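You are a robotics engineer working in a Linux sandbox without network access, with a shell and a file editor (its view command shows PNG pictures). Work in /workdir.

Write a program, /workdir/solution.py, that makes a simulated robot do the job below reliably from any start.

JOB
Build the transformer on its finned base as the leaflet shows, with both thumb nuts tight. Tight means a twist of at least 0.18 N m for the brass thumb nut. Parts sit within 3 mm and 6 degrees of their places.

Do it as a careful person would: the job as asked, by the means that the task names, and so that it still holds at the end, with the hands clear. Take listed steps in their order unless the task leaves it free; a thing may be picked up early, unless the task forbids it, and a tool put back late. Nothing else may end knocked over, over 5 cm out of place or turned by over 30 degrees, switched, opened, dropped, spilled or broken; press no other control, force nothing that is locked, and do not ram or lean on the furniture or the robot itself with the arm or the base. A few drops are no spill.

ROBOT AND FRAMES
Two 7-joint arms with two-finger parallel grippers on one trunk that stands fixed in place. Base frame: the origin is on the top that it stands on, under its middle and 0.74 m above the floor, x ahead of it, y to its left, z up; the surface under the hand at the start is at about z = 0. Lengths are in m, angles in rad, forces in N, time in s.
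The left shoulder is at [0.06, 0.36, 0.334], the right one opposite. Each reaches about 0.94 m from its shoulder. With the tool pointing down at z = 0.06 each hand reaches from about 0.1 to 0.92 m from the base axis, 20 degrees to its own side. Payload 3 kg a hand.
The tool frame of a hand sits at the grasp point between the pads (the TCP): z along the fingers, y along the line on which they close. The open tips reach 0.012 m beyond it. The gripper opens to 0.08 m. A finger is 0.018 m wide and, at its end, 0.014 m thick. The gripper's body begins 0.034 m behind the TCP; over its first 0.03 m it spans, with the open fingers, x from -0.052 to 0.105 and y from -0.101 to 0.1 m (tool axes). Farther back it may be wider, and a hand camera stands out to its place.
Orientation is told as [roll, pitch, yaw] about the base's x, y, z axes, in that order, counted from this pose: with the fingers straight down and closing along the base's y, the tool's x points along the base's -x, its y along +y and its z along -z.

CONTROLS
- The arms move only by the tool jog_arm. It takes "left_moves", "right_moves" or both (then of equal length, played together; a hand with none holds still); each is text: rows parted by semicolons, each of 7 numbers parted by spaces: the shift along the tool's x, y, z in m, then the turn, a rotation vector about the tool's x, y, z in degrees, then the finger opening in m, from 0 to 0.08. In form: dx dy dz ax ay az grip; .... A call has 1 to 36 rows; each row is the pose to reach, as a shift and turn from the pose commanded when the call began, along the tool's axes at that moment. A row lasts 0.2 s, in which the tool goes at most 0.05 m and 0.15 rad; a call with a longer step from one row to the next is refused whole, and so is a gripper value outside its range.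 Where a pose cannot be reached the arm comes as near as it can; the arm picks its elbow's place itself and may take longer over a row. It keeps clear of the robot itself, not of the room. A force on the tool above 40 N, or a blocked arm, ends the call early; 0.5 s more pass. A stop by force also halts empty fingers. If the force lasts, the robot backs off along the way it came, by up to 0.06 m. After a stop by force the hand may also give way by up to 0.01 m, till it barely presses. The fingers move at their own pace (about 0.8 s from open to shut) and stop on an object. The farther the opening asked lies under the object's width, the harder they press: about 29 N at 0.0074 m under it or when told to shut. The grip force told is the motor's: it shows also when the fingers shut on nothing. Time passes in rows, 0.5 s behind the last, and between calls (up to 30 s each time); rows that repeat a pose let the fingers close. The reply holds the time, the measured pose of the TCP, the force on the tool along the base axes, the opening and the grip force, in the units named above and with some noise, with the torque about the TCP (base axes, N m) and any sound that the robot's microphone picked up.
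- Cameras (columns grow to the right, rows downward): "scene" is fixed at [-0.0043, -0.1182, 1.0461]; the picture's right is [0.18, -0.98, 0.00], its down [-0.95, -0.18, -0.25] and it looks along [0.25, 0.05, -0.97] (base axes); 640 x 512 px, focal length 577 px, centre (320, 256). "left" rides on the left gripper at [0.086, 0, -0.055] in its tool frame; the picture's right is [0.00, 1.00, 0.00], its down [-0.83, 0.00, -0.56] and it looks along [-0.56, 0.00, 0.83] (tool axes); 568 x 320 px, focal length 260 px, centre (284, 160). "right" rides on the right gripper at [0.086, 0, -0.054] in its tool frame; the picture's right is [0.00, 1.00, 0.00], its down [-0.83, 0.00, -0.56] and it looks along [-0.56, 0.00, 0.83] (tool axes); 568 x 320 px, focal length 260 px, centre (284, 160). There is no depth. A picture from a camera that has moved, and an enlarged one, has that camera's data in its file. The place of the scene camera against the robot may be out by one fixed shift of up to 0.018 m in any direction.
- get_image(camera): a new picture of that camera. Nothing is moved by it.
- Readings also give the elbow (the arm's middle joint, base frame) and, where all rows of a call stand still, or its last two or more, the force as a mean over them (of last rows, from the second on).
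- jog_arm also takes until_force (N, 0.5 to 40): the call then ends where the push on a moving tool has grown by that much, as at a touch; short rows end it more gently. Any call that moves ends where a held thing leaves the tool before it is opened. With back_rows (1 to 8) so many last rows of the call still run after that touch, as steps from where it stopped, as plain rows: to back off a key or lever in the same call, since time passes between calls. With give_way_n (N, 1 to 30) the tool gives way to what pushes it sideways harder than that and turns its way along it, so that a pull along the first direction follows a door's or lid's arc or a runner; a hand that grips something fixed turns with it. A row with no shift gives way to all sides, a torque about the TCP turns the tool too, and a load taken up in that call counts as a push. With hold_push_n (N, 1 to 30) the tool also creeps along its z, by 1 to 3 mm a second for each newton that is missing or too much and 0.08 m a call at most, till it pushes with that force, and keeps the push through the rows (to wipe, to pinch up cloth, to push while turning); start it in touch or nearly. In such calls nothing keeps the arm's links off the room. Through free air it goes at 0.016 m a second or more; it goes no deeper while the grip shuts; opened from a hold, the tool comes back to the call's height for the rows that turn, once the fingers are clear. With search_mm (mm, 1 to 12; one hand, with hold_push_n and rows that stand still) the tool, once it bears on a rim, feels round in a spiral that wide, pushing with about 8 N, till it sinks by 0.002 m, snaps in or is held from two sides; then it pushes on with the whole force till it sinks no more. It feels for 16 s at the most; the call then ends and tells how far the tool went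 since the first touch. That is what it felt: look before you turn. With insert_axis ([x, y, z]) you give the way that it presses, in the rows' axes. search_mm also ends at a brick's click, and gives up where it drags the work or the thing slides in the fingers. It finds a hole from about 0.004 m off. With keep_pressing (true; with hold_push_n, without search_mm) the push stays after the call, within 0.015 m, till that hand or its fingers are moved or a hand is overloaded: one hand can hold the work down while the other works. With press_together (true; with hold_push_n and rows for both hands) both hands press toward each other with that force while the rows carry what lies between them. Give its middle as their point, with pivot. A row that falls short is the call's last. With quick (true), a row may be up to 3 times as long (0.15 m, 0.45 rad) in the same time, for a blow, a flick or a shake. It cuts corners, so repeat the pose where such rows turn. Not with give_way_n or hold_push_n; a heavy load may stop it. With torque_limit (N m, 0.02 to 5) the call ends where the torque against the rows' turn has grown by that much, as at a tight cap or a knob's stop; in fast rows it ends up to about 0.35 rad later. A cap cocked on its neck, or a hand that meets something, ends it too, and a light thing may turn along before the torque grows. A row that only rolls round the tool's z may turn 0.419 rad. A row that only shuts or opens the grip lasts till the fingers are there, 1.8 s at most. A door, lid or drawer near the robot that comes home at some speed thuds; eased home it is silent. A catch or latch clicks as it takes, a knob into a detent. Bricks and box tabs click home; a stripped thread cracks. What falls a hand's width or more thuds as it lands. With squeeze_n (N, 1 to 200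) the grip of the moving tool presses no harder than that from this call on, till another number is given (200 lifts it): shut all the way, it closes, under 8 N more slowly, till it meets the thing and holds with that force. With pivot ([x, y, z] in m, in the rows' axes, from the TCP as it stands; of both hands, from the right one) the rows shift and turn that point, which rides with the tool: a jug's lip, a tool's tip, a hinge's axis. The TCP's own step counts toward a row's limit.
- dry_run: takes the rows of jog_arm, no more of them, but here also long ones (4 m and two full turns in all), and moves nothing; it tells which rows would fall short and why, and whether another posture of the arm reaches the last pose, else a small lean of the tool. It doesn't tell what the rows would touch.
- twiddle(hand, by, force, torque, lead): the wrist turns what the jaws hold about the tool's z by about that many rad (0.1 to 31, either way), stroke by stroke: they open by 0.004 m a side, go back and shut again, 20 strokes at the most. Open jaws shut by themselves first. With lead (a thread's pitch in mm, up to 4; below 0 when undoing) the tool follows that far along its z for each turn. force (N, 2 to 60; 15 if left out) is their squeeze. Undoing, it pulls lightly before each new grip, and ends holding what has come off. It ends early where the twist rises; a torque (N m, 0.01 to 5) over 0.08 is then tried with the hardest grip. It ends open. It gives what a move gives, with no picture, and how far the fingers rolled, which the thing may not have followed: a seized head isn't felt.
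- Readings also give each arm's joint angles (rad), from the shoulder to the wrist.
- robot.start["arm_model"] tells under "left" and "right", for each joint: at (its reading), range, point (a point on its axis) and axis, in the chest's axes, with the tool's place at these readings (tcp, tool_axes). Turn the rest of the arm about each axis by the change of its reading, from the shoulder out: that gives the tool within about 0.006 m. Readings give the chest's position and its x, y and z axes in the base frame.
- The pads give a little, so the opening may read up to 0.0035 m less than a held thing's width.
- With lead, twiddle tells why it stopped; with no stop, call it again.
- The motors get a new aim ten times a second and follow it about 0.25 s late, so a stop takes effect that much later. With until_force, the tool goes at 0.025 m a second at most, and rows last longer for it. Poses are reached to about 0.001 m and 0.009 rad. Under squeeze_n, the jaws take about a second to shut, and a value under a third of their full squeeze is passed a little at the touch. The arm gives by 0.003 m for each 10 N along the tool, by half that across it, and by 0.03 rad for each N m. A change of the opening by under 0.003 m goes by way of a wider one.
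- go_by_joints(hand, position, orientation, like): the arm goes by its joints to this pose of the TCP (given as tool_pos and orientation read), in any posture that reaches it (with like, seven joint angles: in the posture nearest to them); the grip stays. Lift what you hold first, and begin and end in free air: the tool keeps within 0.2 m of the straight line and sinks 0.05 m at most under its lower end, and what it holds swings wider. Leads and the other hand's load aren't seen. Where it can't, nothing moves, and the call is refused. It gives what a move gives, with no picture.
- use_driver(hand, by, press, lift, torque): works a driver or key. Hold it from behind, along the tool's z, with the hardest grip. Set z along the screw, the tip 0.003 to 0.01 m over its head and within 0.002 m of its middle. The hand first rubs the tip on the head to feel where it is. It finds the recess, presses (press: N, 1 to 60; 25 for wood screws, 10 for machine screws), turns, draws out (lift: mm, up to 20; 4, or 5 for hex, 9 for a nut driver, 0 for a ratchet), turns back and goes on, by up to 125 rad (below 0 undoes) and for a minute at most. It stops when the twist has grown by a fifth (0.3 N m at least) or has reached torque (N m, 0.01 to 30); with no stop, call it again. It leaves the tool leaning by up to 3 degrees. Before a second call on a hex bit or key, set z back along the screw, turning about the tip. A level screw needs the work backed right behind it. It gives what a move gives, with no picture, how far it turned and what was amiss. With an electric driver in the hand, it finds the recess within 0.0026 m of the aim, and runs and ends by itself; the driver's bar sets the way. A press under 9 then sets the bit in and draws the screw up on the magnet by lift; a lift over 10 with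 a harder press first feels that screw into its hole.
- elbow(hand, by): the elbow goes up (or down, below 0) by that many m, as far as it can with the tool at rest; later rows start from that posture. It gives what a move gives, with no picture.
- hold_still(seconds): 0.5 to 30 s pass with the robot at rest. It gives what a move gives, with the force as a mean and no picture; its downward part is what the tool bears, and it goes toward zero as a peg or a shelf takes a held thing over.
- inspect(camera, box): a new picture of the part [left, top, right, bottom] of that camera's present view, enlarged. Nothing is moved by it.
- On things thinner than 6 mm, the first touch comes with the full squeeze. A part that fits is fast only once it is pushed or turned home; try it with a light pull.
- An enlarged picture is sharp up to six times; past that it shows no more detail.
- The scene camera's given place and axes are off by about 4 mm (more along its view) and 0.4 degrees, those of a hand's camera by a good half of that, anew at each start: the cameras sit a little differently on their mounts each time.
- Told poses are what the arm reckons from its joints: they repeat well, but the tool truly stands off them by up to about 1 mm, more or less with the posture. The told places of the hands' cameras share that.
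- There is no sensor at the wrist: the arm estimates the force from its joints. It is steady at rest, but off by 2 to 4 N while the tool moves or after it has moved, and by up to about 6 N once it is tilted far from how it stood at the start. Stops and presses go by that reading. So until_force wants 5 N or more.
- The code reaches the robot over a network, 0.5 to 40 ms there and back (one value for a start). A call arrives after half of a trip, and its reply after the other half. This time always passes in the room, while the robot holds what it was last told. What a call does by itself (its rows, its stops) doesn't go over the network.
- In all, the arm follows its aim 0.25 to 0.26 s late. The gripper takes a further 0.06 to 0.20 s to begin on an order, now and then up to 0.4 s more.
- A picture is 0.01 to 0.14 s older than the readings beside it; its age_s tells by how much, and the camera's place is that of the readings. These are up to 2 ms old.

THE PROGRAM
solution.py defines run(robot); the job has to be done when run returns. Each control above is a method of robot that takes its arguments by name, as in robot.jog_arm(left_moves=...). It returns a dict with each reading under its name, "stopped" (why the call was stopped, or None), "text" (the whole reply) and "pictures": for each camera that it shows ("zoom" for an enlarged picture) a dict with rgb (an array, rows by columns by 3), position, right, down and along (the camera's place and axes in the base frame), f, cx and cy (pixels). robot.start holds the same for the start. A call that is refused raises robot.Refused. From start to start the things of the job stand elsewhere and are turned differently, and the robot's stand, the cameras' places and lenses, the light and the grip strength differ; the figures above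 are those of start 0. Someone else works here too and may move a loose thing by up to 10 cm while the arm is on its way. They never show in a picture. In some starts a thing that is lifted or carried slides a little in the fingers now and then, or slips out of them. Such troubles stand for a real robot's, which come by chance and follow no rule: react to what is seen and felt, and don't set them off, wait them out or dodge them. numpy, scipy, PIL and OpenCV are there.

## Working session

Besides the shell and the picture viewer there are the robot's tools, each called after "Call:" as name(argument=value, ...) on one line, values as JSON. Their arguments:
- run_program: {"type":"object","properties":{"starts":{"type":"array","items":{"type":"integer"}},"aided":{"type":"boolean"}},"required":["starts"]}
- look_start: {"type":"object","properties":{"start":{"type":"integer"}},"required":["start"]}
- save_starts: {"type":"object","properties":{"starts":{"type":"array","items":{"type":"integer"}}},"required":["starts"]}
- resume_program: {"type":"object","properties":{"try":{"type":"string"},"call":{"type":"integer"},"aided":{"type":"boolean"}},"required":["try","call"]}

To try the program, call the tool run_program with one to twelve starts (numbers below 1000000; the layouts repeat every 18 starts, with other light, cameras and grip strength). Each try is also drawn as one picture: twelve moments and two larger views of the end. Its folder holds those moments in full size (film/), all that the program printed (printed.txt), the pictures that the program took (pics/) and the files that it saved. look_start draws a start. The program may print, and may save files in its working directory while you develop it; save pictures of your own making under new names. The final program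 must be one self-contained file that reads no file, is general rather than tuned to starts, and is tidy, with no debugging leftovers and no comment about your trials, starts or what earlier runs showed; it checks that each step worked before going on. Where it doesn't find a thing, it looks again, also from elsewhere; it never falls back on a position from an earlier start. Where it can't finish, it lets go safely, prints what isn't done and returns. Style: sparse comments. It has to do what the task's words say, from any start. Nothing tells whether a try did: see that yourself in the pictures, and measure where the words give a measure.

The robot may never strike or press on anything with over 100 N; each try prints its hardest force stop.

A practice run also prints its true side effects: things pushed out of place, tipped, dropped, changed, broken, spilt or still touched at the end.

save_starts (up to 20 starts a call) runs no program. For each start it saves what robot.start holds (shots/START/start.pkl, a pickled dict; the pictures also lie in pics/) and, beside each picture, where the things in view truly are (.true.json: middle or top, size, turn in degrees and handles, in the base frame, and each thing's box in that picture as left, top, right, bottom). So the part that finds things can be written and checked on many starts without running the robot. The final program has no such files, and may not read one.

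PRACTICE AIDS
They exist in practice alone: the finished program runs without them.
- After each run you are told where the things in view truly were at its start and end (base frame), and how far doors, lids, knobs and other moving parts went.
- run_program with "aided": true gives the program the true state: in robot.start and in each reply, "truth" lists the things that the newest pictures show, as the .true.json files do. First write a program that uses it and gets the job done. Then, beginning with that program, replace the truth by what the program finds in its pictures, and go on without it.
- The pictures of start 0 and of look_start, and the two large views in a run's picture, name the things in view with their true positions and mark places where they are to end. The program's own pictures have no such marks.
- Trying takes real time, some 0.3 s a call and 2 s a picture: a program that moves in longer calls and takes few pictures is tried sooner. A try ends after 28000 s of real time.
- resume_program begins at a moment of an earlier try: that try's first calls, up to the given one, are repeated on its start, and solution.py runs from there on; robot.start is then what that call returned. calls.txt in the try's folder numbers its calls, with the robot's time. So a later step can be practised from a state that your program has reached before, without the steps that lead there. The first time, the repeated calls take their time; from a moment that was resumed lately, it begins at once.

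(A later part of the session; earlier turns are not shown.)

```bash
cd /workdir && cat src/a_kin.py src/b_vis.py
```

```text
"""Builds the transformer: lower core, yellow coil, blue coil, upper core, clamp bar, two thumb nuts."""
import cv2
import numpy as np
from scipy.linalg import block_diag
from scipy.spatial.transform import Rotation

PI = np.pi
UP = np.array([0.0, 0.0, 1.0])
TOOL_DOWN = np.diag([-1.0, 1.0, -1.0])
CAMERA_AT = np.array([0.0858, 0.0, -0.055])
CAMERA_AXES = np.array([[0, 1, 0], [-0.8271, 0, -0.5621], [-0.5621, 0, 0.8271]]).T


class Trouble(Exception):
    """A step that did not work out."""


# ---------------------------------------------------------------- geometry

def unit(v):
    return v / np.maximum(np.linalg.norm(v, axis=-1, keepdims=True), 1e-12)


def dot(a, b):
    return np.sum(a * b, axis=-1)


def turn(vector):
    return Rotation.from_rotvec(vector).as_matrix()


def pose(R=np.eye(3), p=(0, 0, 0)):
    T = np.eye(4)
    T[:3, :3], T[:3, 3] = R, p
    return T


def shift(x=0.0, y=0.0, z=0.0):
    return pose(p=(x, y, z))


def spin(x=0.0, y=0.0, z=0.0):
    return pose(turn([x, y, z]))


def flat(x, y, yaw, z=0.0):
    return pose(turn([0, 0, yaw]), (x, y, z))


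def inv(T):
    return pose(T[:3, :3].T, -T[:3, :3].T @ T[:3, 3])


def apply(T, points):
    return np.asarray(points) @ T[:3, :3].T + T[:3, 3]


def rotvec(T):
    return Rotation.from_matrix(T[:3, :3]).as_rotvec()


def alike(A, B, angle):
    """Whether two poses differ by less than about an angle, and by as many times 0.1 m."""
    return np.abs((A - B) * [1, 1, 1, 10]).max() < angle


def righting(v):
    """The rotation vector that sets a direction upright."""
    return unit(np.cross(v, UP)) * np.arccos(np.clip(v[2], -1, 1))


def tool_pose(point, yaw, pitch=0.0, roll=0.0):
    """Tool at a point. A positive pitch raises the camera's side; roll leans it along the closing line."""
    return pose(turn([0, 0, yaw]) @ TOOL_DOWN, point) @ spin(y=pitch) @ spin(x=roll)


def box(T, lo, hi):
    lo, hi = np.array(lo, float), np.array(hi, float)
    return T @ shift(*(lo + hi) / 2), (hi - lo) / 2


def moved(T, boxes):
    return [(T @ S, half) for S, half in boxes]


def box_distance(points, boxes):
    frames, halves = (np.array(column) for column in zip(*boxes))
    axes = frames[:, :3, :3].transpose(2, 0, 1)
    d = np.abs(axes @ np.reshape(points, (-1, 3)).T - dot(axes, frames[:, :3, 3])[..., None]) - halves.T[..., None]
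    distance = np.sqrt((np.maximum(d, 0) ** 2).sum(0)) + np.minimum(d.max(0), 0)
    return distance.min(0).reshape(np.shape(points)[:-1])


# ---------------------------------------------------------------- arm model

UPPER_ARM, FOREARM, ELBOW_OFFSET, WRIST_OFFSET, HAND_LENGTH = 0.316, 0.384, 0.0825, 0.088, 0.207
LINKS = [(0, 0, 0), (0, 0, -1), (0, UPPER_ARM, 1), (ELBOW_OFFSET, 0, 1), (-ELBOW_OFFSET, FOREARM, -1),
         (0, 0, 1), (WRIST_OFFSET, 0, 1)]
# link (-1 is the foot), centre and radius
ARM_BALLS = np.array([
    (-1, 0, 0, -.32, .078), (-1, 0, 0, -.28, .068), (-1, 0, 0, -.23, .062), (-1, -.08, .04, -.31, .06),
    (-1, -.08, -.04, -.31, .06), (-1, -.07, 0, -.26, .06),
    (0, 0, 0, -.17, .058), (0, 0, -.005, -.12, .058), (0, 0, -.045, -.07, .056), (0, 0, -.075, 0, .058),
    (0, 0, -.025, 0, .06),
    (1, 0, 0, .025, .06), (1, 0, 0, .075, .058), (1, 0, -.07, .045, .056), (1, 0, -.12, 0, .057), (1, 0, -.17, 0, .057),
    (2, 0, 0, -.1, .058), (2, .035, .02, -.05, .055), (2, .08, .06, 0, .054), (2, .08, .02, 0, .054),
    (3, 0, 0, .02, .054), (3, 0, 0, .06, .054), (3, -.05, .04, .025, .055), (3, -.08, .095, 0, .056),
    (4, 0, 0, -.23, .055), (4, 0, .045, -.18, .045), (4, 0, .075, -.13, .032), (4, 0, .087, -.08, .032),
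    (4, 0, .082, 0, .05), (4, 0, .03, 0, .05),
    (5, 0, 0, .0, .05), (5, .045, 0, 0, .045), (5, .088, .038, 0, .046), (5, .088, -.015, 0, .046),
    (6, 0, 0, .07, .046)])
ARM_LINK = ARM_BALLS[:, 0].astype(int)
HAND_BALLS = np.array(
    [(0, y, -.054, .022) for y in np.linspace(-.081, .081, 9)]
    + [(0, y, -.085, .026) for y in np.linspace(-.076, .076, 7)]
    + [(-.04, y, z, .014) for y in (-.007, .007) for z in (-.055, -.072)]
    + [(.045, 0, -.082, .012), (.065, 0, -.073, .012), (.092, 0, -.06, .023)])


def hand_balls(opening):
    """The gripper as balls (x, y, z, radius) in the tool's frame; the last twelve are the fingers."""
    half = opening / 2
    fingers = [(x, s * (half + y), z, r) for s in (-1, 1) for x in (-.003, .003)
               for y, z, r in ((.007, -.008, .008), (.007, .005, .007), (.017, -.024, .009))]
    return np.vstack([HAND_BALLS, fingers])


class Kinematics:
    def __init__(self, start, side):
        model = start['arm_model'][side]
        self.mirror = 1.0 if side == 'right' else -1.0
        self.shoulder = np.array(start['chest position']) + model['point'][1]
        self.low, self.high = np.array(model['range']).T
        self.sign = np.array([self.mirror, 1, self.mirror, -1, self.mirror, -1, self.mirror])
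        self.zero = np.array([0, 0, 0, 0, 0, PI, 0])

    def frames(self, q):
        """Axes and origins of the foot, the seven links and the tool, for rows of joint readings."""
        angles = np.atleast_2d(q) * self.sign + self.zero
        n = len(angles)
        x, y, z = (np.tile(e, (n, 1)) for e in np.eye(3))
        p = np.tile(self.shoulder, (n, 1))
        axes, origins = [np.stack([x, y, z], -1)], [p]
        for (a, d, twist), angle in zip(LINKS, angles.T):
            p = p + a * x
            if twist:
                y, z = twist * z, -twist * y
            c, s = np.cos(angle)[:, None], np.sin(angle)[:, None]
            x, y = c * x + s * y, c * y - s * x
            p = p + d * z
            axes.append(np.stack([x, y, z], -1))
            origins.append(p)
        axes.append(np.stack([-x, -y, z], -1))
        origins.append(p + HAND_LENGTH * z)
        return np.stack(axes, 1), np.stack(origins, 1)

    def tool(self, q):
        R, p = self.frames(q)
        return pose(R[0, -1], p[0, -1])

    def balls(self, q, carried):
        """Centres and radii of the arm's balls, followed by the given ones that ride with the tool."""
        R, p = self.frames(q)
        link = np.r_[ARM_LINK + 1, np.full(len(carried), 8)]
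        local = np.vstack([ARM_BALLS[:, 1:], carried])
        return np.einsum('nbij,bj->nbi', R[:, link], local[:, :3]) + p[:, link], local[:, 3]

    def postures(self, T, count=72):
        """Joint readings that give the pose, sampled over the last joint's range."""
        last = np.linspace(self.low[6] + .03, self.high[6] - .03, count) * self.mirror
        x6 = -np.cos(last)[:, None] * T[:3, 0] + np.sin(last)[:, None] * T[:3, 1]
        z6 = np.cross(T[:3, 2], x6)
        reach = T[:3, 3] - HAND_LENGTH * T[:3, 2] - WRIST_OFFSET * x6 - self.shoulder
        distance, w = np.linalg.norm(reach, axis=1), unit(reach)
        e = ELBOW_OFFSET
        a, b = UPPER_ARM * FOREARM - e * e, -e * (UPPER_ARM + FOREARM)
        found = []
        with np.errstate(invalid='ignore', divide='ignore'):
            bend = (distance ** 2 - UPPER_ARM ** 2 - FOREARM ** 2 - 2 * e * e) / (2 * np.hypot(a, b))
            q4 = np.arctan2(b, a) - np.arccos(bend)
            c, s = np.cos(q4)[:, None], np.sin(q4)[:, None]
            wx = (e - e * c - FOREARM * s) / distance[:, None]
            wz = (UPPER_ARM - e * s + FOREARM * c) / distance[:, None]
            along = dot(w, z6)[:, None]
            e1 = unit(z6 - along * w)
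            k = (c * wz - s * wx) / (s * wz + c * wx) * along / np.sqrt(1 - along ** 2)
            for swing in (1, -1):
                n = k * e1 + swing * np.sqrt(1 - k * k) * np.cross(w, e1)
                x3, z3 = wx * w + wz * n, wz * w - wx * n
                x4, z5 = c * x3 + s * z3, c * z3 - s * x3
                x5 = np.cross(z5, z6)
                q5 = np.arctan2(-dot(x5, np.cross(x4, z5)), dot(x5, x4))
                q6 = np.arctan2(dot(x6, z5), dot(x6, x5))
                for lean in (1, -1):
                    q1, q2 = np.arctan2(lean * z3[:, 1], lean * z3[:, 0]), lean * np.arccos(z3[:, 2])
                    x2 = np.c_[np.cos(q1) * np.cos(q2), np.sin(q1) * np.cos(q2), -np.sin(q2)]
                    q3 = np.arctan2(x3[:, 1] * np.cos(q1) - x3[:, 0] * np.sin(q1), dot(x3, x2))
                    found.append(np.c_[q1, q2, q3, q4, q5, (q6 + 1) % (2 * PI) - 1, last])
            q = (np.vstack(found) - self.zero) * self.sign
            return q[self.slack(q) > .025]

    def rolled(self, q, angle):
        return q + angle * self.mirror * np.eye(7)[6]

    def slack(self, q):
        return np.minimum(q - self.low, self.high - q).min(-1)


POLE = [box(np.eye(4), (-.022, -.022, 0), (.022, .022, 1.0))]
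POST_FOOT = [box(spin(z=k * PI / 3), (-.048, -.028, 0), (.048, .028, .07)) for k in range(3)]
POST_FOOT.append(box(np.eye(4), (-.11, -.027, .074), (.08, .027, .102)))
POST = POST_FOOT + POLE
BEHIND_POST = [box(np.eye(4), (-1, -.01, 0), (0, .01, 1.0)), box(np.eye(4), (-1, -.2, .98), (.08, .06, 2))]


def ball_gap(a, ra, b, rb):
    d2 = dot(a, a)[..., :, None] + dot(b, b)[..., None, :] - 2 * a @ np.swapaxes(b, -1, -2)
    return (np.sqrt(np.maximum(d2, 0)) - ra[:, None] - rb).min((-1, -2))


def body_gap(centres, radii, other):
    """Spare distance of an arm (rows of balls) from itself, the post and the other arm."""
    link = np.r_[ARM_LINK, np.full(len(radii) - len(ARM_LINK), 7)]
    forearm = np.zeros(len(link), bool)
    forearm[np.flatnonzero(link == 4)[:3]] = True
    pairs = [(link >= 4, link == -1, .033), (link >= 4, link == 0, .03), (link >= 5, link == 1, .028),
             (link == 7, forearm, .025)]
    gaps = [ball_gap(centres[:, a], radii[a], centres[:, b], radii[b]) - margin for a, b, margin in pairs]
    moving = link >= 1
    gaps.append((box_distance(centres[:, moving], POST + BEHIND_POST) - radii[moving]).min(1) - .004)
    column = np.arange(len(other[1])) < np.searchsorted(ARM_LINK, 1)
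    gaps.append(ball_gap(centres[:, moving], radii[moving], other[0], other[1] + np.where(column, .034, .047)))
    return np.min(gaps, 0)


# ---------------------------------------------------------------- the parts

PLATE_TOP, FRAME_TOP, STUD_TOP, STUDS = 0.026, 0.0327, 0.109, (0.047, -0.047)
CORE_HEIGHT, YOKE = 0.0325, 0.0099
NUT_HEIGHT, COLLAR, THREAD = 0.016, 0.005, 0.001
EYE, OVER, ON_SIDE, ON_END = np.eye(4), spin(x=PI), spin(x=PI / 2), spin(y=PI / 2)
SIGNS = np.array([(x, y, z) for x in (-1, 1) for y in (-1, 1) for z in (-1, 1)])


def ring(outer, inner, z0, z1):
    (a, b), (c, d) = outer, inner
    return [((-a, -b, z0), (a, -d, z1)), ((-a, d, z0), (a, b, z1)), ((-a, -d, z0), (-c, d, z1)), ((c, -d, z0), (a, d, z1))]


def block_edges(blocks, hidden=(), chamfer=0.0, bevelled=()):
    """Edge points of some blocks as rows: point, direction, the normals of the two faces, chamfer."""
    solids, rows = [box(EYE, lo, hi) for lo, hi in (*blocks, *hidden)], []
    for lo, hi in np.array(blocks):
        for along, i, j in ((0, 1, 2), (1, 0, 2), (2, 0, 1)):
            count = int((hi[along] - lo[along]) / .002)
            for si, sj in ((-1, -1), (-1, 1), (1, -1), (1, 1)):
                t, n1, n2 = np.eye(3)[along], si * np.eye(3)[i], sj * np.eye(3)[j]
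                p = np.tile(np.where(n1 + n2 > 0, hi, lo), (count, 1))
                p[:, along] = np.linspace(lo[along], hi[along], 2 * count + 1)[1::2]
                free = np.minimum(*(box_distance(p + 2e-4 * side, solids) for side in (n1 - n2, n2 - n1))) > 0
                bevel = chamfer * np.isin(p[:, 2], bevelled)
                rows.append(np.c_[p, np.tile(np.r_[t, n1, n2], (count, 1)), bevel][free])
    return np.vstack(rows)


def rim_edges(x, y, z, chamfer=0.0):
    rows = block_edges([((-x, -y, z - .001), (x, y, z))], (), chamfer, [z])
    return rows[rows[:, 2] == z]


def circle_edges(x, z, radius, outward, face):
    a = np.linspace(0, 2 * PI, int(max(14, radius * 6000)), endpoint=False)
    out = np.c_[np.cos(a), np.sin(a), 0 * a]
    return np.c_[out * radius + [x, 0, z], np.cross(UP, out), out * outward, out * 0 + UP * face, 0 * a]


class Shape:
    """A part as blocks, edges and upright rods, with its origin in the middle of its underside."""

    def __init__(self, name, colour, blocks, edges, rods=(), rests=(), folds=2, reversible=False):
        self.name, self.colour, self.edges, self.rods, self.round = name, colour, np.vstack(edges), rods, folds > 2
        self.solids = [box(EYE, lo, hi) for lo, hi in blocks]
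        self.points = np.vstack([apply(T, SIGNS * half) for T, half in self.solids])
        low, high = self.points.min(0), self.points.max(0)
        self.middle, self.size = (low + high) / 2, high - low
        self.corners = self.middle + SIGNS * self.size / 2
        self.balance = np.average([T[:3, 3] for T, _ in self.solids], 0, [half.prod() for _, half in self.solids])
        self.painted = self.solids
        centred = shift(*-self.middle)
        self.rests = [self.grounded(R @ centred) for R in (EYE, *rests)]
        self.symmetries = [inv(centred) @ spin(z=2 * PI * k / folds) @ R @ centred
                           for R in (EYE, OVER)[:1 + reversible] for k in range(folds)]

    def grounded(self, T):
        return shift(z=-apply(T, self.points)[:, 2].min()) @ T

    def outline(self, eye):
        """Points, directions and vagueness of the edges that face an eye given in the part's own frame."""
        p, t, n1, n2, chamfer = np.split(self.edges, [3, 6, 9, 12], axis=1)
        a, b = dot(eye - p, n1)[:, None], dot(eye - p, n2)[:, None]
        both = (a > 0) & (b > 0)
        p = p - chamfer * np.where(both, (n1 + n2) / 2, np.where((a > 0) == (a + b > 0), n1, n2))
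        facing = ((a > 0) | (b > 0))[:, 0]
        points, directions, vague = [p[facing]], [t[facing]], (.7 * chamfer * both)[facing, 0]
        for x, radius, z0, z1 in self.rods:
            offset = (eye - [x, 0, 0]) * [1, 1, 0]
            k = min(radius / max(np.linalg.norm(offset), 1e-6), 1.0)
            z = np.arange(z0, z1, .002)[:, None] * UP
            for side in (-1, 1):
                points.append(z + [x, 0, 0] + radius * (k * unit(offset) + side * np.sqrt(1 - k * k) * np.cross(UP, unit(offset))))
                directions.append(z * 0 + UP)
        points = np.vstack(points)
        return points, np.vstack(directions), np.pad(vague, (0, len(points) - len(vague)))

    def boxes(self, T):
        return moved(T, self.solids)

    def hull(self, T):
        return T @ shift(*self.middle), self.size / 2

    def balls(self, T):
        counts = np.ceil(self.size / .018).astype(int)
        steps = self.size / counts
        centres = self.middle - self.size / 2 + (np.array(list(np.ndindex(*counts))) + .5) * steps
        return np.c_[apply(T, centres), np.full(len(centres), np.linalg.norm(steps) / 2.4)]


def core_shape():
    legs = ((-.03257, -.0225), (-.0098, .0098), (.0225, .03257))
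    blocks = [((-.03257, -.0135, 0), (.03257, .0135, YOKE))] + [((a, -.0135, YOKE), (b, .0135, CORE_HEIGHT)) for a, b in legs]
    return Shape('core', 'grey', blocks, [block_edges(blocks, (), .001, [CORE_HEIGHT])], rests=(OVER, ON_SIDE, ON_END))


def coil_shape(colour, height):
    flange, hole, thick = (.02157, .0262), (.0102, .0139), .0012
    flanges = ring(flange, hole, height - thick, height) + ring(flange, hole, 0, thick)
    winding = ring((.0205, .025), hole, thick, height - thick)
    return Shape(colour + ' coil', colour, flanges + winding, [block_edges(flanges, winding)], rests=(ON_SIDE, ON_END), reversible=True)


def bar_shape():
    blocks = [((-.059, -.01, 0), (.059, .01, .01))]
    holes = [circle_edges(x, z, .0037, -1, face) for x in STUDS for z, face in ((0, -1), (.01, 1))]
    return Shape('clamp bar', 'red', blocks, [block_edges(blocks, (), .0008, [0, .01])] + holes, rests=(ON_SIDE,), reversible=True)


def nut_shape():
    blocks = [((-x, -y, z0), (x, y, z1)) for x, y, z0, z1 in (
        (.009, .009, COLLAR, NUT_HEIGHT), (.013, .004, COLLAR + .001, .0145), (.004, .013, COLLAR + .001, .0145),
        (.0053, .0053, 0, COLLAR), (.007, .0027, 0, COLLAR), (.0027, .007, 0, COLLAR))]
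    circles = [circle_edges(0, z, radius, 0, face) for z, radius, face in (
        (NUT_HEIGHT, .0118, 1), (NUT_HEIGHT, .0032, 1), (COLLAR, .0118, -1), (0, .0075, -1), (0, .0032, -1))]
    return Shape('nut', 'brass', blocks, circles, [(0, .013, .007, .015)], (OVER, ON_SIDE, spin(x=.75)), folds=12)


def base_shape():
    blocks = ([((-.069, -.044, 0), (.069, .044, PLATE_TOP))] + ring((.036, .017), (.0329, .0139), PLATE_TOP, FRAME_TOP)
              + [((x - .0019, -.0019, PLATE_TOP), (x + .0019, .0019, STUD_TOP)) for x in STUDS])
    edges = [rim_edges(.07, .0448, PLATE_TOP, .0014), rim_edges(.036, .017, PLATE_TOP), rim_edges(.036, .017, FRAME_TOP),
             rim_edges(.0329, .0139, PLATE_TOP)] + [circle_edges(x, STUD_TOP, .0021, 0, 1) for x in STUDS]
    shape = Shape('base', 'any', blocks, edges, [(x, *rod) for x in STUDS for rod in ((.0028, .036, .092), (.003, .094, .108))])
    shape.painted = [box(EYE, (-.07, -.045, PLATE_TOP - .003), (.07, .045, PLATE_TOP))]
    return shape


CORE, YELLOW, BLUE = core_shape(), coil_shape('yellow', .017), coil_shape('blue', .027)
BAR, NUT, BASE = bar_shape(), nut_shape(), base_shape()


# ---------------------------------------------------------------- vision

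def finger_boxes(T, opening):
    half = opening / 2
    spans = (((-.0105, half - .001, -.01), (.0105, half + .0155, .0135)), ((-.012, half + .002, -.04), (.012, half + .028, -.006)))
    return [box(T @ spin(z=a), lo, hi) for a in (0, PI) for lo, hi in spans]


def blocked(points, eye, boxes):
    hit = np.zeros(len(points), bool)
    for T, half in boxes:
        p = (points - T[:3, 3]) @ T[:3, :3]
        d = (eye - T[:3, 3]) @ T[:3, :3] - p
        d[np.abs(d) < 1e-12] = 1e-12
        half = np.maximum(half - 1.5e-4, 0)
        a, b = (-half - p) / d, (half - p) / d
        enter, leave = np.minimum(a, b).max(1), np.maximum(a, b).min(1)
        hit |= (leave > np.maximum(enter, .0015 / np.linalg.norm(d, axis=1))) & (enter < 1)
    return hit


class View:
    """A picture with the pose of the tool that carries its camera (or of a fixed camera) and that camera's mount."""

    def __init__(self, picture, holder, mount=EYE, screens=()):
        self.rgb = picture['rgb']
        self.image = cv2.GaussianBlur(self.rgb.astype(np.float32), (0, 0), .7)
        self.light = cv2.GaussianBlur(255 * (self.rgb.astype(np.float32) / 255) ** 2.2, (0, 0), .7)
        self.f, self.centre = picture['f'], np.array([picture['cx'], picture['cy']]) - .5
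        self.holder, self.camera, self.screens = holder, holder @ mount, list(screens)
        self.limit = np.array(self.rgb.shape[1::-1]) - 1

    @property
    def eye(self):
        return self.camera[:3, 3]

    def project(self, points, camera=None):
        camera = self.camera if camera is None else camera
        q = (points - camera[:3, 3]) @ camera[:3, :3]
        return self.centre + self.f * q[..., :2] / np.maximum(q[..., 2:], 1e-3)

    def inside(self, uv, border=2):
        return ((uv > border) & (uv < self.limit - border)).all(-1)

    def ground(self, uv, z):
        """Where the rays through pixels meet the level z."""
        q = (np.asarray(uv) - self.centre) / self.f
        rays = np.concatenate([q, np.ones_like(q[..., :1])], -1) @ self.camera[:3, :3].T
        return self.eye + rays * (z - self.eye[2]) / np.minimum(rays[..., 2:], -1e-3)

    def pixels_per_m(self, point):
        return self.f / max((point - self.eye) @ self.camera[:3, 2], .02)

    def edges(self, shape, T, screens=()):
        """The part's edge points that this view shows: own coordinates, pixels, normals and vagueness."""
        p, t, vague = shape.outline(apply(inv(T), self.eye))
        world = apply(T, p)
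        uv = self.project(world)
        along = self.project(apply(T, p + 1e-4 * t)) - uv
        keep = self.inside(uv) & (np.linalg.norm(along, axis=1) > 2.5e-5 * self.pixels_per_m(T[:3, 3]))
        keep[keep] = ~blocked(world[keep], self.eye, shape.boxes(T) + list(screens) + self.screens)
        along = unit(along[keep])
        return p[keep], uv[keep], np.c_[-along[:, 1], along[:, 0]], vague[keep]

    def find_edges(self, uv, normals, reach):
        """Offsets along the normals to the likeliest edge within reach (pixels), and its strength."""
        most = np.max(reach)
        step = max(.5, most / 14)
        image = self.light if step <= .7 else cv2.GaussianBlur(self.light, (0, 0), step * .8)
        s = np.arange(-np.ceil(most / step) - 2, np.ceil(most / step) + 2.5) * step
        profile = 0
        for k in (-3, 0, 3):
            g = (uv + k * step * normals[:, ::-1] * [1, -1])[:, None] + s[:, None] * normals[:, None]
            profile = profile + cv2.remap(image, g.astype(np.float32), None, cv2.INTER_LINEAR, borderMode=cv2.BORDER_REPLICATE) / 3
        slope = np.linalg.norm(profile[:, 2:] - profile[:, :-2], axis=2)
        slope *= (100 / (profile.mean((1, 2))[:, None] + 4)) ** .7
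        middle, s = slope[:, 1:-1], s[2:-2]
        peak = (middle >= slope[:, :-2]) & (middle > slope[:, 2:])
        far = np.abs(s) / np.reshape(reach, (-1, 1))
        merit = peak * (far < 1.1) * (np.minimum(middle, 22) + .08 * middle) * np.exp(-far ** 2)
        i, k = np.arange(len(uv)), merit.argmax(1)
        a, b, c = slope[i, k], slope[i, k + 1], slope[i, k + 2]
        return s[k] + step * np.clip(.5 * (a - c) / np.minimum(a - 2 * b + c, -1e-6), -1, 1), b * (merit.max(1) > 0)


def nudge(T, d, centre=np.zeros(3)):
    """The pose shifted by d[:3] and turned by d[3:] about a point, all in its own axes."""
    R = turn(d[3:6])
    return T @ pose(R, d[:3] + centre - R @ centre)


def play(shifts, turns, axes=EYE):
    """The stiffness of a pose that is known to so much along and about some axes, for a part that has the given pose in them."""
    return block_diag(*(axes[:3, :3].T * np.broadcast_to(s, 3) ** -2.0 @ axes[:3, :3] for s in (shifts, turns)))


def fit(views, shape, T, stiffness, screens=(), reach=.003, riders=()):
    """Fits a part's pose to the edges in some views; twelve rows of stiffness free the camera's mount too.

    Screens are boxes that hide edges, and so are riders, which are given in the part's own frame.
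    Returns the pose, the share of the edge points that the pictures bear out, and the mount's change.
    """
    prior, x, free = T, np.zeros(12), len(stiffness)
    cameras = [v.camera for v in views]
    share = 0.0
    for scale in (1, .7, .5, .35, .25, .18, .12, .1, .1):
        data, agree = [], []
        for view, camera in zip(views, cameras):
            view.camera = nudge(camera, x[6:])
            now = nudge(prior, x, shape.middle)
            p, uv, normals, vague = view.edges(shape, now, [*screens, *moved(now, riders)])
            if len(p) < 12:
                continue
            density = view.pixels_per_m(T[:3, 3])
            span = max(2.0, max(scale * reach, .0004) * density)
            offset, strength = view.find_edges(uv, normals, span + vague * density)
            weight = np.clip((strength - 3) / 12, 0, 1) * min(1, 60 / len(p))
            data.append((view, camera, p, uv + offset[:, None] * normals, normals, weight, max(.35, span / 5) + 2 * vague * density))
            agree.append((strength > 4.5) & (np.abs(offset) < max(.9, .0003 * density) + vague * density))
        if not data:
            break
        share = np.concatenate(agree).mean()

        def misses(y):
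            P = nudge(prior, y, shape.middle)
            return np.concatenate([dot(v.project(apply(P, p), nudge(c, y[6:])) - uv, n) / s for v, c, p, uv, n, _, s in data])

        weight = np.concatenate([d[5] for d in data])
        r = misses(x)
        J = np.array([misses(x + 1e-6 * e) - r for e in np.eye(12)[:free]]).T / 1e-6
        step = np.zeros(free)
        for _ in range(6):
            w = weight / (1 + (r + J @ step) ** 2)
            step = -np.linalg.solve(J.T @ (w[:, None] * J) + stiffness, J.T @ (w * r) + stiffness @ x[:free])
        x[:free] += step
    for view, camera in zip(views, cameras):
        view.camera = camera
    return nudge(prior, x, shape.middle), share, nudge(EYE, x[6:])
```

```bash
cd /workdir && cat src/c_mot.py src/d_find.py
```

```text
# ---------------------------------------------------------------- motion

OPEN = 0.08
PARK = np.array([-1.3, -0.3, 0.0, 2.05, 0.0, 1.6, 0.0])
EASY = np.array([0.0, 0.0, 0.0, 2.1, 0.0, 1.0, -0.8])
TRAVEL_GAP, TRAVEL_HEIGHT, TRAVEL_FOLD, LEAST_WRIST_BEND = 0.025, 0.125, 2.8, 0.2
HOP = np.array([.8, .8, .8, .8, 1, 1, 2])
NOTHING = np.zeros((0, 4))


class Arm:
    """One arm with its gripper and camera. The cell tells it what stands in the room."""

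    def __init__(self, cell, side):
        self.cell, self.side = cell, side
        self.kin = Kinematics(cell.robot.start, side)
        self.nominal_mount = pose(Rotation.from_matrix(CAMERA_AXES).as_matrix(), CAMERA_AT)
        self.mount, self.calibrated = self.nominal_mount, False
        self.grip, self.load, self.in_hand = OPEN, None, None
        self.random, self.unreached = np.random.default_rng(1), []
        self.read(cell.robot.start)

    @property
    def other(self):
        return next(arm for arm in self.cell.arms if arm is not self)

    @property
    def busy(self):
        return np.abs(self.q - PARK)[1:].max() > .3

    def read(self, reply):
        side = self.side
        self.T = pose(Rotation.from_euler('xyz', reply[side + '_orientation']).as_matrix() @ TOOL_DOWN, reply[side + '_tool_pos'])
        self.q = np.array(reply[side + '_joint angles'])
        self.width, self.squeeze = reply[side + '_gripper_width'], reply[side + '_finger_force']

    def act(self, control, **arguments):
        reply = getattr(self.cell.robot, control)(**arguments)
        for arm in self.cell.arms:
            arm.read(reply)
        return reply

    # ---- clearance

    def carried(self):
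        load = NOTHING if self.load is None else self.load.shape.balls(self.in_hand)
        return np.vstack([hand_balls(self.width), load])

    def bulk(self, q=None):
        centres, radii = self.kin.balls(self.q if q is None else q, self.carried())
        return centres[0], radii

    def gaps(self, q, boxes, carried, other):
        """For rows of joint angles: the distance to the things in the room, the height, and the spare distance to the robot."""
        centres, radii = self.kin.balls(q, carried)
        first = np.searchsorted(ARM_LINK, 2)
        outer, r = centres[:, first:], radii[first:]
        return np.c_[(box_distance(outer, boxes) - r).min(1), (outer[..., 2] - r).min(1), body_gap(centres, radii, other)]

    def postures(self, poses, boxes):
        """Clear postures at the first pose from which the arm can jog through the others, with their ease."""
        other = self.other.bulk(self.other.parking(poses[-1]))
        start = q = ease = None
        for T in poses:
            found = self.kin.postures(T)
            if q is not None and len(found):
                *tilt, roll = rotvec(inv(last) @ T)
                apart = np.abs(found[None] - self.kin.rolled(q, roll)[:, None]).max(2)
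                near = apart.min(1) < .15 + 4 * np.linalg.norm(T[:3, 3] - last[:3, 3]) + 1.5 * np.linalg.norm(tilt) + .3 * abs(roll)
                found, start, ease = found[apart.argmin(1)[near]], start[near], ease[near]
            if not len(found):
                return np.zeros((0, 7)), np.zeros(0)
            centres, radii = self.kin.balls(found, hand_balls(.05))
            links = slice(np.searchsorted(ARM_LINK, 2), len(ARM_LINK))
            room = np.minimum(box_distance(centres[:, links], boxes), centres[:, links, 2]) - radii[links]
            spare = np.minimum(body_gap(centres, radii, other), room.min(1) - .02)
            here = np.minimum(np.minimum(spare / .025, self.kin.slack(found) / .3), 1)
            here *= .1 if any(alike(T, missed, .3) for missed in self.unreached) else 1
            fold = TRAVEL_FOLD if q is None else np.where(np.abs(found[:, 2]) < .8, 2.92, 2.82)
            here[(found[:, 3] > fold) | (found[:, 3] < .6) | (found[:, 5] < LEAST_WRIST_BEND)] = -1
            start, ease = (found, here) if q is None else (start, np.minimum(ease, here))
            q, start, ease, last = found[ease > 0], start[ease > 0], ease[ease > 0], T
            if not len(q):
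                break
        return start, ease

    def posture(self, poses):
        q, ease = self.postures(poses, self.cell.obstacles())
        if not len(q):
            return None
        return q[np.argmax(ease - .06 * np.linalg.norm(q - EASY, axis=1) - .06 * np.linalg.norm(q - self.q, axis=1))]

    def roll_room(self):
        """How far back and ahead the open hand can roll."""
        q = self.kin.rolled(self.q, np.arange(-58, 59)[:, None] * .1)
        gaps = self.gaps(q, self.cell.furniture(), hand_balls(.04), self.other.bulk())[:, ::2] - [.012, 0]
        gaps -= np.minimum(gaps.max(0) - .002, 0)
        slack = np.minimum(q - self.kin.low, self.kin.high - q)[:, 6]
        spare = np.minimum(gaps.min(1), (slack - .2) * .05)
        room = []
        for way in (-1, 1):
            passable = np.cumprod(spare[58::way] > min(spare[58], 0) - .003)
            room.append(way * .1 * max(np.flatnonzero(passable * spare[58::way] > 0), default=0))
        return room

    # ---- long moves, by the joints

    def route(self, goal):
        """Joint angles that lead round everything to a goal, found by growing a tree of free moves from each end."""
        boxes, carried, other = self.cell.obstacles(), self.carried(), self.other.bulk()
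        ends, wanted = np.array([self.q, goal]), np.array([TRAVEL_GAP, TRAVEL_HEIGHT, .01])
        lacking, tips = np.minimum(self.gaps(ends, boxes, carried, other) - wanted, 0), self.kin.frames(ends)[1][:, -1]

        def free_share(a, b):
            q = np.linspace(a, b, int(np.abs(b - a).max() / .04) + 3)
            near = np.clip(1.8 - np.linalg.norm(self.kin.frames(q)[1][:, -1:] - tips, axis=2) / .15, 0, 1)
            least = wanted + (near[..., None] * lacking).min(1) - .002
            return np.cumprod((self.gaps(q, boxes, carried, other) >= least).all(1)).mean()

        if free_share(*ends) == 1:
            return [goal]
        low, high = self.kin.low + .12, self.kin.high - .12
        low[3], high[3], low[5] = .7, TRAVEL_FOLD - .05, LEAST_WRIST_BEND + .1
        trees = [[[end]] for end in ends]
        for k in range(1500):
            centre = self.q + np.clip(self.random.uniform(-.5, 1.5), 0, 1) * (goal - self.q)
            target = np.clip(centre + self.random.normal(0, self.random.uniform(.2, min(.6 + k / 200, 1.6)), 7), low, high)
            for tree in trees[::(-1) ** k]:
                path = tree[np.argmin(np.linalg.norm(np.array([path[-1] for path in tree]) - target, axis=1))]
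                share = free_share(path[-1], target)
                if share < 1:
                    target = path[-1] + .7 * share * (target - path[-1])
                    if np.abs(target - path[-1]).max() < .08:
                        break
                tree.append(path + [target])
            else:
                if share == 1:
                    return self.pull_taut(trees[0][-1] + trees[1][-1][-2::-1], free_share)[1:]
        raise Trouble(f'no clear way for the {self.side} arm')

    def pull_taut(self, path, free_share):
        for _ in range(25 * (len(path) - 2)):
            i = self.random.integers(1, len(path) - 1)
            a, b = path[i - 1], path[i + 1]
            q = path[i] + self.random.uniform(0, 1, 7) ** 2 * ((a + b) / 2 - path[i])
            if len(path) > 3 and free_share(a, b) == 1:
                del path[i]
            elif free_share(a, q) == 1 and free_share(q, b) == 1:
                path[i] = q
        return path

    def travel(self, goal):
        """Follows a route in short hops, and plans anew if the arm takes another posture on the way."""
        for _ in range(3):
            nodes = [self.q, *self.route(goal)]
            stops = [q for a, b in zip(nodes, nodes[1:]) for q in np.linspace(a, b, int(np.max(np.abs(b - a) / HOP)) + 2)[1:]]
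            for q in stops[:-1]:
                self.hop(q)
                if np.abs(self.q - q).max() > .35:
                    break
            else:
                return self.hop(goal)
        raise Trouble(f'the {self.side} arm strays from its way')

    def hop(self, q):
        T = self.kin.tool(q)
        angles = Rotation.from_matrix(T[:3, :3] @ TOOL_DOWN).as_euler('xyz')
        try:
            self.expect_free(self.act('go_by_joints', hand=self.side, position=T[:3, 3].tolist(),
                                      orientation=angles.tolist(), like=q.tolist()))
        except self.cell.robot.Refused:
            for between in np.linspace(self.q, q, 4)[1:]:
                self.move(self.kin.tool(between), .045, .02)

    def parking(self, T):
        """The posture that leaves the other hand the most room at a pose: the shoulder is narrowest from behind."""
        x, y, _ = min(apply(T, [(0, 0, 0), (0, 0, -HAND_LENGTH)]) - self.kin.shoulder, key=lambda v: np.hypot(*v[:2]))
        if np.hypot(x, y) < .33:
            return np.r_[np.clip(np.arctan2(self.kin.mirror * y, x) - PI, -2.7, PARK[0]), PARK[1:]]
        return PARK if self.busy else self.q

    def park(self, q=PARK):
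        if np.abs(self.q - q).max() > .15:
            self.travel(q)

    def go(self, poses):
        """Goes to the first pose, in a posture that suits the others too."""
        q = self.posture(poses)
        if q is None:
            raise Trouble(f'a pose is beyond the {self.side} arm')
        self.other.park(self.other.parking(poses[-1]))
        self.travel(q)

    def gets_to(self, T):
        try:
            self.go([T])
        except Trouble:
            return False
        return True

    # ---- short moves, in straight lines

    def rows(self, target, pace):
        change = inv(self.T) @ target
        step = np.r_[change[:3, 3], rotvec(change)]
        count = int(np.clip(np.ceil(max(np.linalg.norm(step[:3]) / pace, np.linalg.norm(step[3:]) / .13)), 1, 35))
        step[3:] = np.degrees(step[3:])
        return '; '.join(' '.join('%.5f' % v for v in (*step * min(k / count, 1), self.grip)) for k in range(1, count + 2))

    def jog(self, target, pace=.03, **options):
        return self.act('jog_arm', **{self.side + '_moves': self.rows(target, pace)}, **options)

    def move(self, target, pace=.03, tolerance=.003):
        for _ in range(2):
            self.expect_free(self.jog(target, pace))
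            if np.linalg.norm(self.T[:3, 3] - target[:3, 3]) < tolerance:
                return
        self.unreached.append(target)
        raise Trouble(f'the {self.side} arm fell short')

    def feel_to(self, target):
        """Goes gently to a pose; a touch at the very end is only the table, and the hand eases off it."""
        touched = self.jog(target, .004, until_force=8)['stopped']
        if np.linalg.norm(self.T[:3, 3] - target[:3, 3]) > .0035:
            raise Trouble(f'the {self.side} hand did not get there')
        if touched:
            self.jog(shift(z=.0015) @ self.T)

    def roll(self, angle, advance=0.0):
        """Turns the hand about its own axis and advances it along that; tells the twist against the turn."""
        shares = np.linspace(0, 1, int(abs(angle) / .4) + 2)[1:]
        rows = ['0 0 %.5f 0 0 %.3f %.5f' % (advance * s, np.degrees(angle) * s, self.grip) for s in shares]
        reply = self.act('jog_arm', **{self.side + '_moves': '; '.join(rows)})
        self.expect_free(reply)
        return -self.T[:3, 2] @ reply[self.side + '_wrist_torque']

    def press(self, force, rows, **options):
        still = '; '.join(['0 0 0 0 0 0 %.5f' % self.grip] * rows)
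        return self.act('jog_arm', **{self.side + '_moves': still}, hold_push_n=force, **options)

    def expect_free(self, reply):
        if reply['stopped']:
            raise Trouble(f'the {self.side} arm was stopped: {reply["stopped"]}')

    def set_grip(self, opening, **options):
        self.grip = float(np.clip(opening, 0, OPEN))
        return self.jog(self.T, **options)

    # ---- the camera

    def view(self, points=None):
        """A picture from this hand, enlarged round some points if any are given."""
        width, height, f = self.cell.lens[self.side]
        zoom = 1
        if points is not None:
            q = apply(inv(self.T @ self.mount), points)
            uv = np.clip(f * q[:, :2] / np.maximum(q[:, 2:], .01) + [width / 2, height / 2], 0, [width, height])
            zoom = np.clip(np.min([width, height] / (np.ptp(uv, axis=0) + 4)), 1, 6)
        if zoom < 1.15:
            picture = self.cell.robot.get_image(camera=self.side)['pictures'][self.side]
        else:
            half = np.array([width, height]) / zoom / 2
            middle = np.clip((uv.min(0) + uv.max(0)) / 2, half, [width, height] - half)
            corners = [int(round(v)) for v in (*(middle - half), *(middle + half))]
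            picture = self.cell.robot.inspect(camera=self.side, box=corners)['pictures']['zoom']
        axes = np.c_[picture['right'], picture['down'], picture['along']] @ self.nominal_mount[:3, :3].T
        holder = pose(Rotation.from_matrix(axes).as_matrix(), self.T[:3, 3])
        return View(picture, holder, self.mount, finger_boxes(holder, self.width))


# ---------------------------------------------------------------- finding things on the table

LEAFLET_WIDTH, LEAFLET_DEPTH, LEAFLET_HEIGHT, LEAFLET_SLOPE = 0.42, 0.193, 0.265, PI / 3


def leaflet_boxes(T):
    """The leaflet's frame has its origin in the middle of its front foot, and x pointing under it."""
    half, length = LEAFLET_WIDTH / 2, LEAFLET_HEIGHT / np.sin(LEAFLET_SLOPE)
    return [box(T @ spin(y=-LEAFLET_SLOPE), (0, -half, -.004), (length, half, 0)),
            box(T, (0, -half, 0), (LEAFLET_DEPTH, half, .003)),
            box(T, (.14, -half, 0), (LEAFLET_DEPTH, half, .24)), box(T, (.07, -half, 0), (.14, half, .12))]


def draw(mask, view, boxes, origin=0.0, scale=1.0):
    for T, half in boxes:
        uv = (view.project(apply(T, SIGNS * half)) - origin) * scale
        cv2.fillConvexPoly(mask, cv2.convexHull(np.clip(uv * 16, -1e6, 1e6).astype(np.int32)), 1, shift=4)
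    return mask


def hidden_mask(view, boxes, balls):
    mask = draw(np.zeros(view.rgb.shape[:2], np.uint8), view, view.screens + list(boxes))
    for centre, radius in zip(*balls):
        if (centre - view.eye) @ view.camera[:3, 2] > radius + .02:
            across = unit(np.cross(centre - view.eye, view.camera[:3, 0]))
            a = np.linspace(0, 2 * PI, 16)[:, None]
            rim = centre + radius * (np.cos(a) * across + np.sin(a) * unit(np.cross(centre - view.eye, across)))
            cv2.fillConvexPoly(mask, cv2.convexHull(np.clip(view.project(rim), -1e5, 1e5).astype(np.int32)), 1)
    return cv2.dilate(mask, np.ones((5, 5))) > 0


def colour_masks(view):
    """Which pixels differ from the teal table, and in what way."""
    red, green, blue = np.log(view.image + 8).transpose(2, 0, 1)
    teal, cool = green - red, blue - green
    table = (teal > .25) & (cool < .1)
    level, cast, light = (np.median(c[table]) for c in (teal, cool, green)) if table.mean() > .1 else (.6, -.06, 5.0)
    masks = {'blue': cool > cast + .17, 'red': teal < -.5}
    masks['any'] = (teal < .42 * level) | masks['blue'] | (cool < cast - .25)
    masks['yellow'] = (cool < cast - .22) & ~masks['red']
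    plain = masks['any'] & (np.abs(cool - cast) < .17) & (teal > -.25)
    masks['grey'] = plain & (green < light + .1)
    masks['brass'] = masks['yellow'] | (plain & (green > light + .2))
    return masks


def find_leaflet(views):
    """Looks for a straight front foot of the leaflet's width, with table before it and beside it."""
    along = np.linspace(-1, 1, 22)[:, None] * [0, LEAFLET_WIDTH / 2 - .003, 0]
    slope = np.array([np.cos(LEAFLET_SLOPE), 0, np.sin(LEAFLET_SLOPE)])
    beside = [(0, s * (LEAFLET_WIDTH / 2 + d), 0) for s in (-1, 1) for d in (.005, .012, .025)]
    points = np.vstack([along + .007 * slope, along + .03 * slope, along - [.005, 0, 0], along - [.02, 0, 0], beside])
    sign = np.r_[np.ones(44), -np.ones(50)]
    best, score = np.array([.5, .05, 0]), 0
    for span, step in (((.2, .42, .6), (.012, .03, .06)), ((.02, .04, .08), (.004, .008, .016)), ((.005, .01, .02), (.001, .002, .005))):
        grid = np.stack(np.meshgrid(*(b + np.arange(-s, s + d / 2, d) for b, s, d in zip(best, span, step))), -1).reshape(-1, 3)
        c, s = np.cos(grid[:, 2:]), np.sin(grid[:, 2:])
        world = np.stack([grid[:, :1] + c * points[:, 0] - s * points[:, 1], grid[:, 1:2] + s * points[:, 0] + c * points[:, 1],
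                          0 * c + points[:, 2]], -1)
        votes = 0
        for view in views:
            paint = np.where(view.hidden, 0, 2 * view.colours['any'] - 1).astype(np.float32)
            votes = votes + cv2.remap(paint, view.project(world).astype(np.float32), None, cv2.INTER_LINEAR)
        scores = (np.tanh(votes) * sign).mean(1)
        best, score = grid[scores >= scores.max() - .002].mean(0), scores.max()
    return flat(*best) if score > .7 else None


def spots(view, shape, explained):
    """Where blobs of the part's colour and of about its size lie on the table."""
    mask = (view.colours[shape.colour] & ~view.hidden & ~explained).astype(np.uint8)
    _, _, stats, centres = cv2.connectedComponentsWithStats(cv2.morphologyEx(mask, cv2.MORPH_OPEN, np.ones((2, 2))))
    found = []
    for area, centre in zip(stats[1:, 4], centres[1:]):
        point = view.ground(centre, min(shape.size[2], .03))
        ratio = area / view.pixels_per_m(point) ** 2 / (shape.size[0] * shape.size[1])
        if .2 < ratio < 5 and -.15 < point[0] < .75 and abs(point[1]) < .7:
            found.append((abs(np.log(ratio)), point))
    return [point for _, point in sorted(found, key=lambda f: f[0])]


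def is_level(T):
    return np.abs(T[2, :3]).max() > .997


def lying(T):
    """How far a part that lies at rest may be from a guess."""
    return play((.01, .01, .001), (.003, .003, .15), T) if is_level(T) else play((.01, .01, .004), .15, T)


def level(shape, T):
    """The pose set quite level, if it nearly is."""
    axis = T[:3, np.argmax(np.abs(T[2, :3]))]
    return nudge(T, np.r_[0, 0, 0, righting(axis * np.sign(axis[2])) @ T[:3, :3]], shape.middle) if is_level(T) else T


def silhouettes(view, shape, rest, spot, riders):
    """The poses near a spot whose outlines best cover the part's colour, with how well they do."""
    paint = np.where(view.colours[shape.colour], 1, np.where(view.colours['any'], .2, -1)) * ~view.hidden
    extent = np.linalg.norm(shape.size)
    scale = min(1.5, 44 / (extent * view.pixels_per_m(spot)))
    origin = view.project(spot)
    paint = cv2.GaussianBlur(paint.astype(np.float32), (0, 0), .4 / scale)
    window = cv2.warpAffine(paint, np.c_[np.eye(2) * scale, 56 - origin * scale], (113, 113))
    found = []
    for yaw in [0] if shape.round and abs(rest[2, 2]) > .99 else np.arange(0, 2 * PI, PI / 24):
        boxes = moved(flat(*spot[:2], yaw) @ rest, [*shape.painted, *riders])
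        mask = draw(np.zeros((81, 81), np.uint8), view, boxes, origin - 40 / scale, scale)
        _, cover, _, corner = cv2.minMaxLoc(cv2.matchTemplate(window, mask.astype(np.float32), cv2.TM_CCORR))
        x, y, _ = view.ground(origin + (np.array(corner) - 16) / scale, spot[2])
        found.append((cover, cover / max(mask.sum(), 1), flat(x, y, yaw) @ rest))
    return sorted(found, key=lambda f: -f[0])


def nearest_turn(shape, T, other):
    """Of the poses that look the same, the one that is turned most like another."""
    return min((T @ S for S in shape.symmetries), key=lambda P: np.linalg.norm(rotvec(inv(P) @ other)))


def same_pose(shape, A, B, distance, angle):
    if np.linalg.norm(apply(A, shape.middle) - apply(B, shape.middle)) > distance:
        return False
    if shape.round:
        return A[:3, 2] @ B[:3, 2] > np.cos(angle)
    return np.linalg.norm(rotvec(inv(nearest_turn(shape, A, B)) @ B)) < angle


def recognise(view, shape, spot, screens=(), riders=()):
    """The pose in which the part best explains the picture round a spot, or None."""
    best, most = None, 0
    guesses = [silhouettes(view, shape, rest, spot, riders) for rest in shape.rests]
    widest = max(g[0][0] for g in guesses)
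    for ranked in guesses:
        tried = []
        for cover, filled, T in ranked[:12]:
            if cover < .8 * widest or filled < .4 or len(tried) > 1 or any(same_pose(shape, T, other, .01, .5) for other in tried):
                continue
            tried.append(T)
            T, share, _ = fit([view], shape, T, lying(T), screens, max(.004, shape.size.max() / 20), riders)
            cells = view.edges(shape, T, screens)[1] / view.pixels_per_m(spot) / .003
            aloft = (T - shape.grounded(T))[2, 3]
            merit = len(np.unique(cells.round(), axis=0)) * (share - .4) * cover / (1 + (aloft / .008) ** 2)
            if merit > most and share > .6:
                best, most = T, merit
    return best
```

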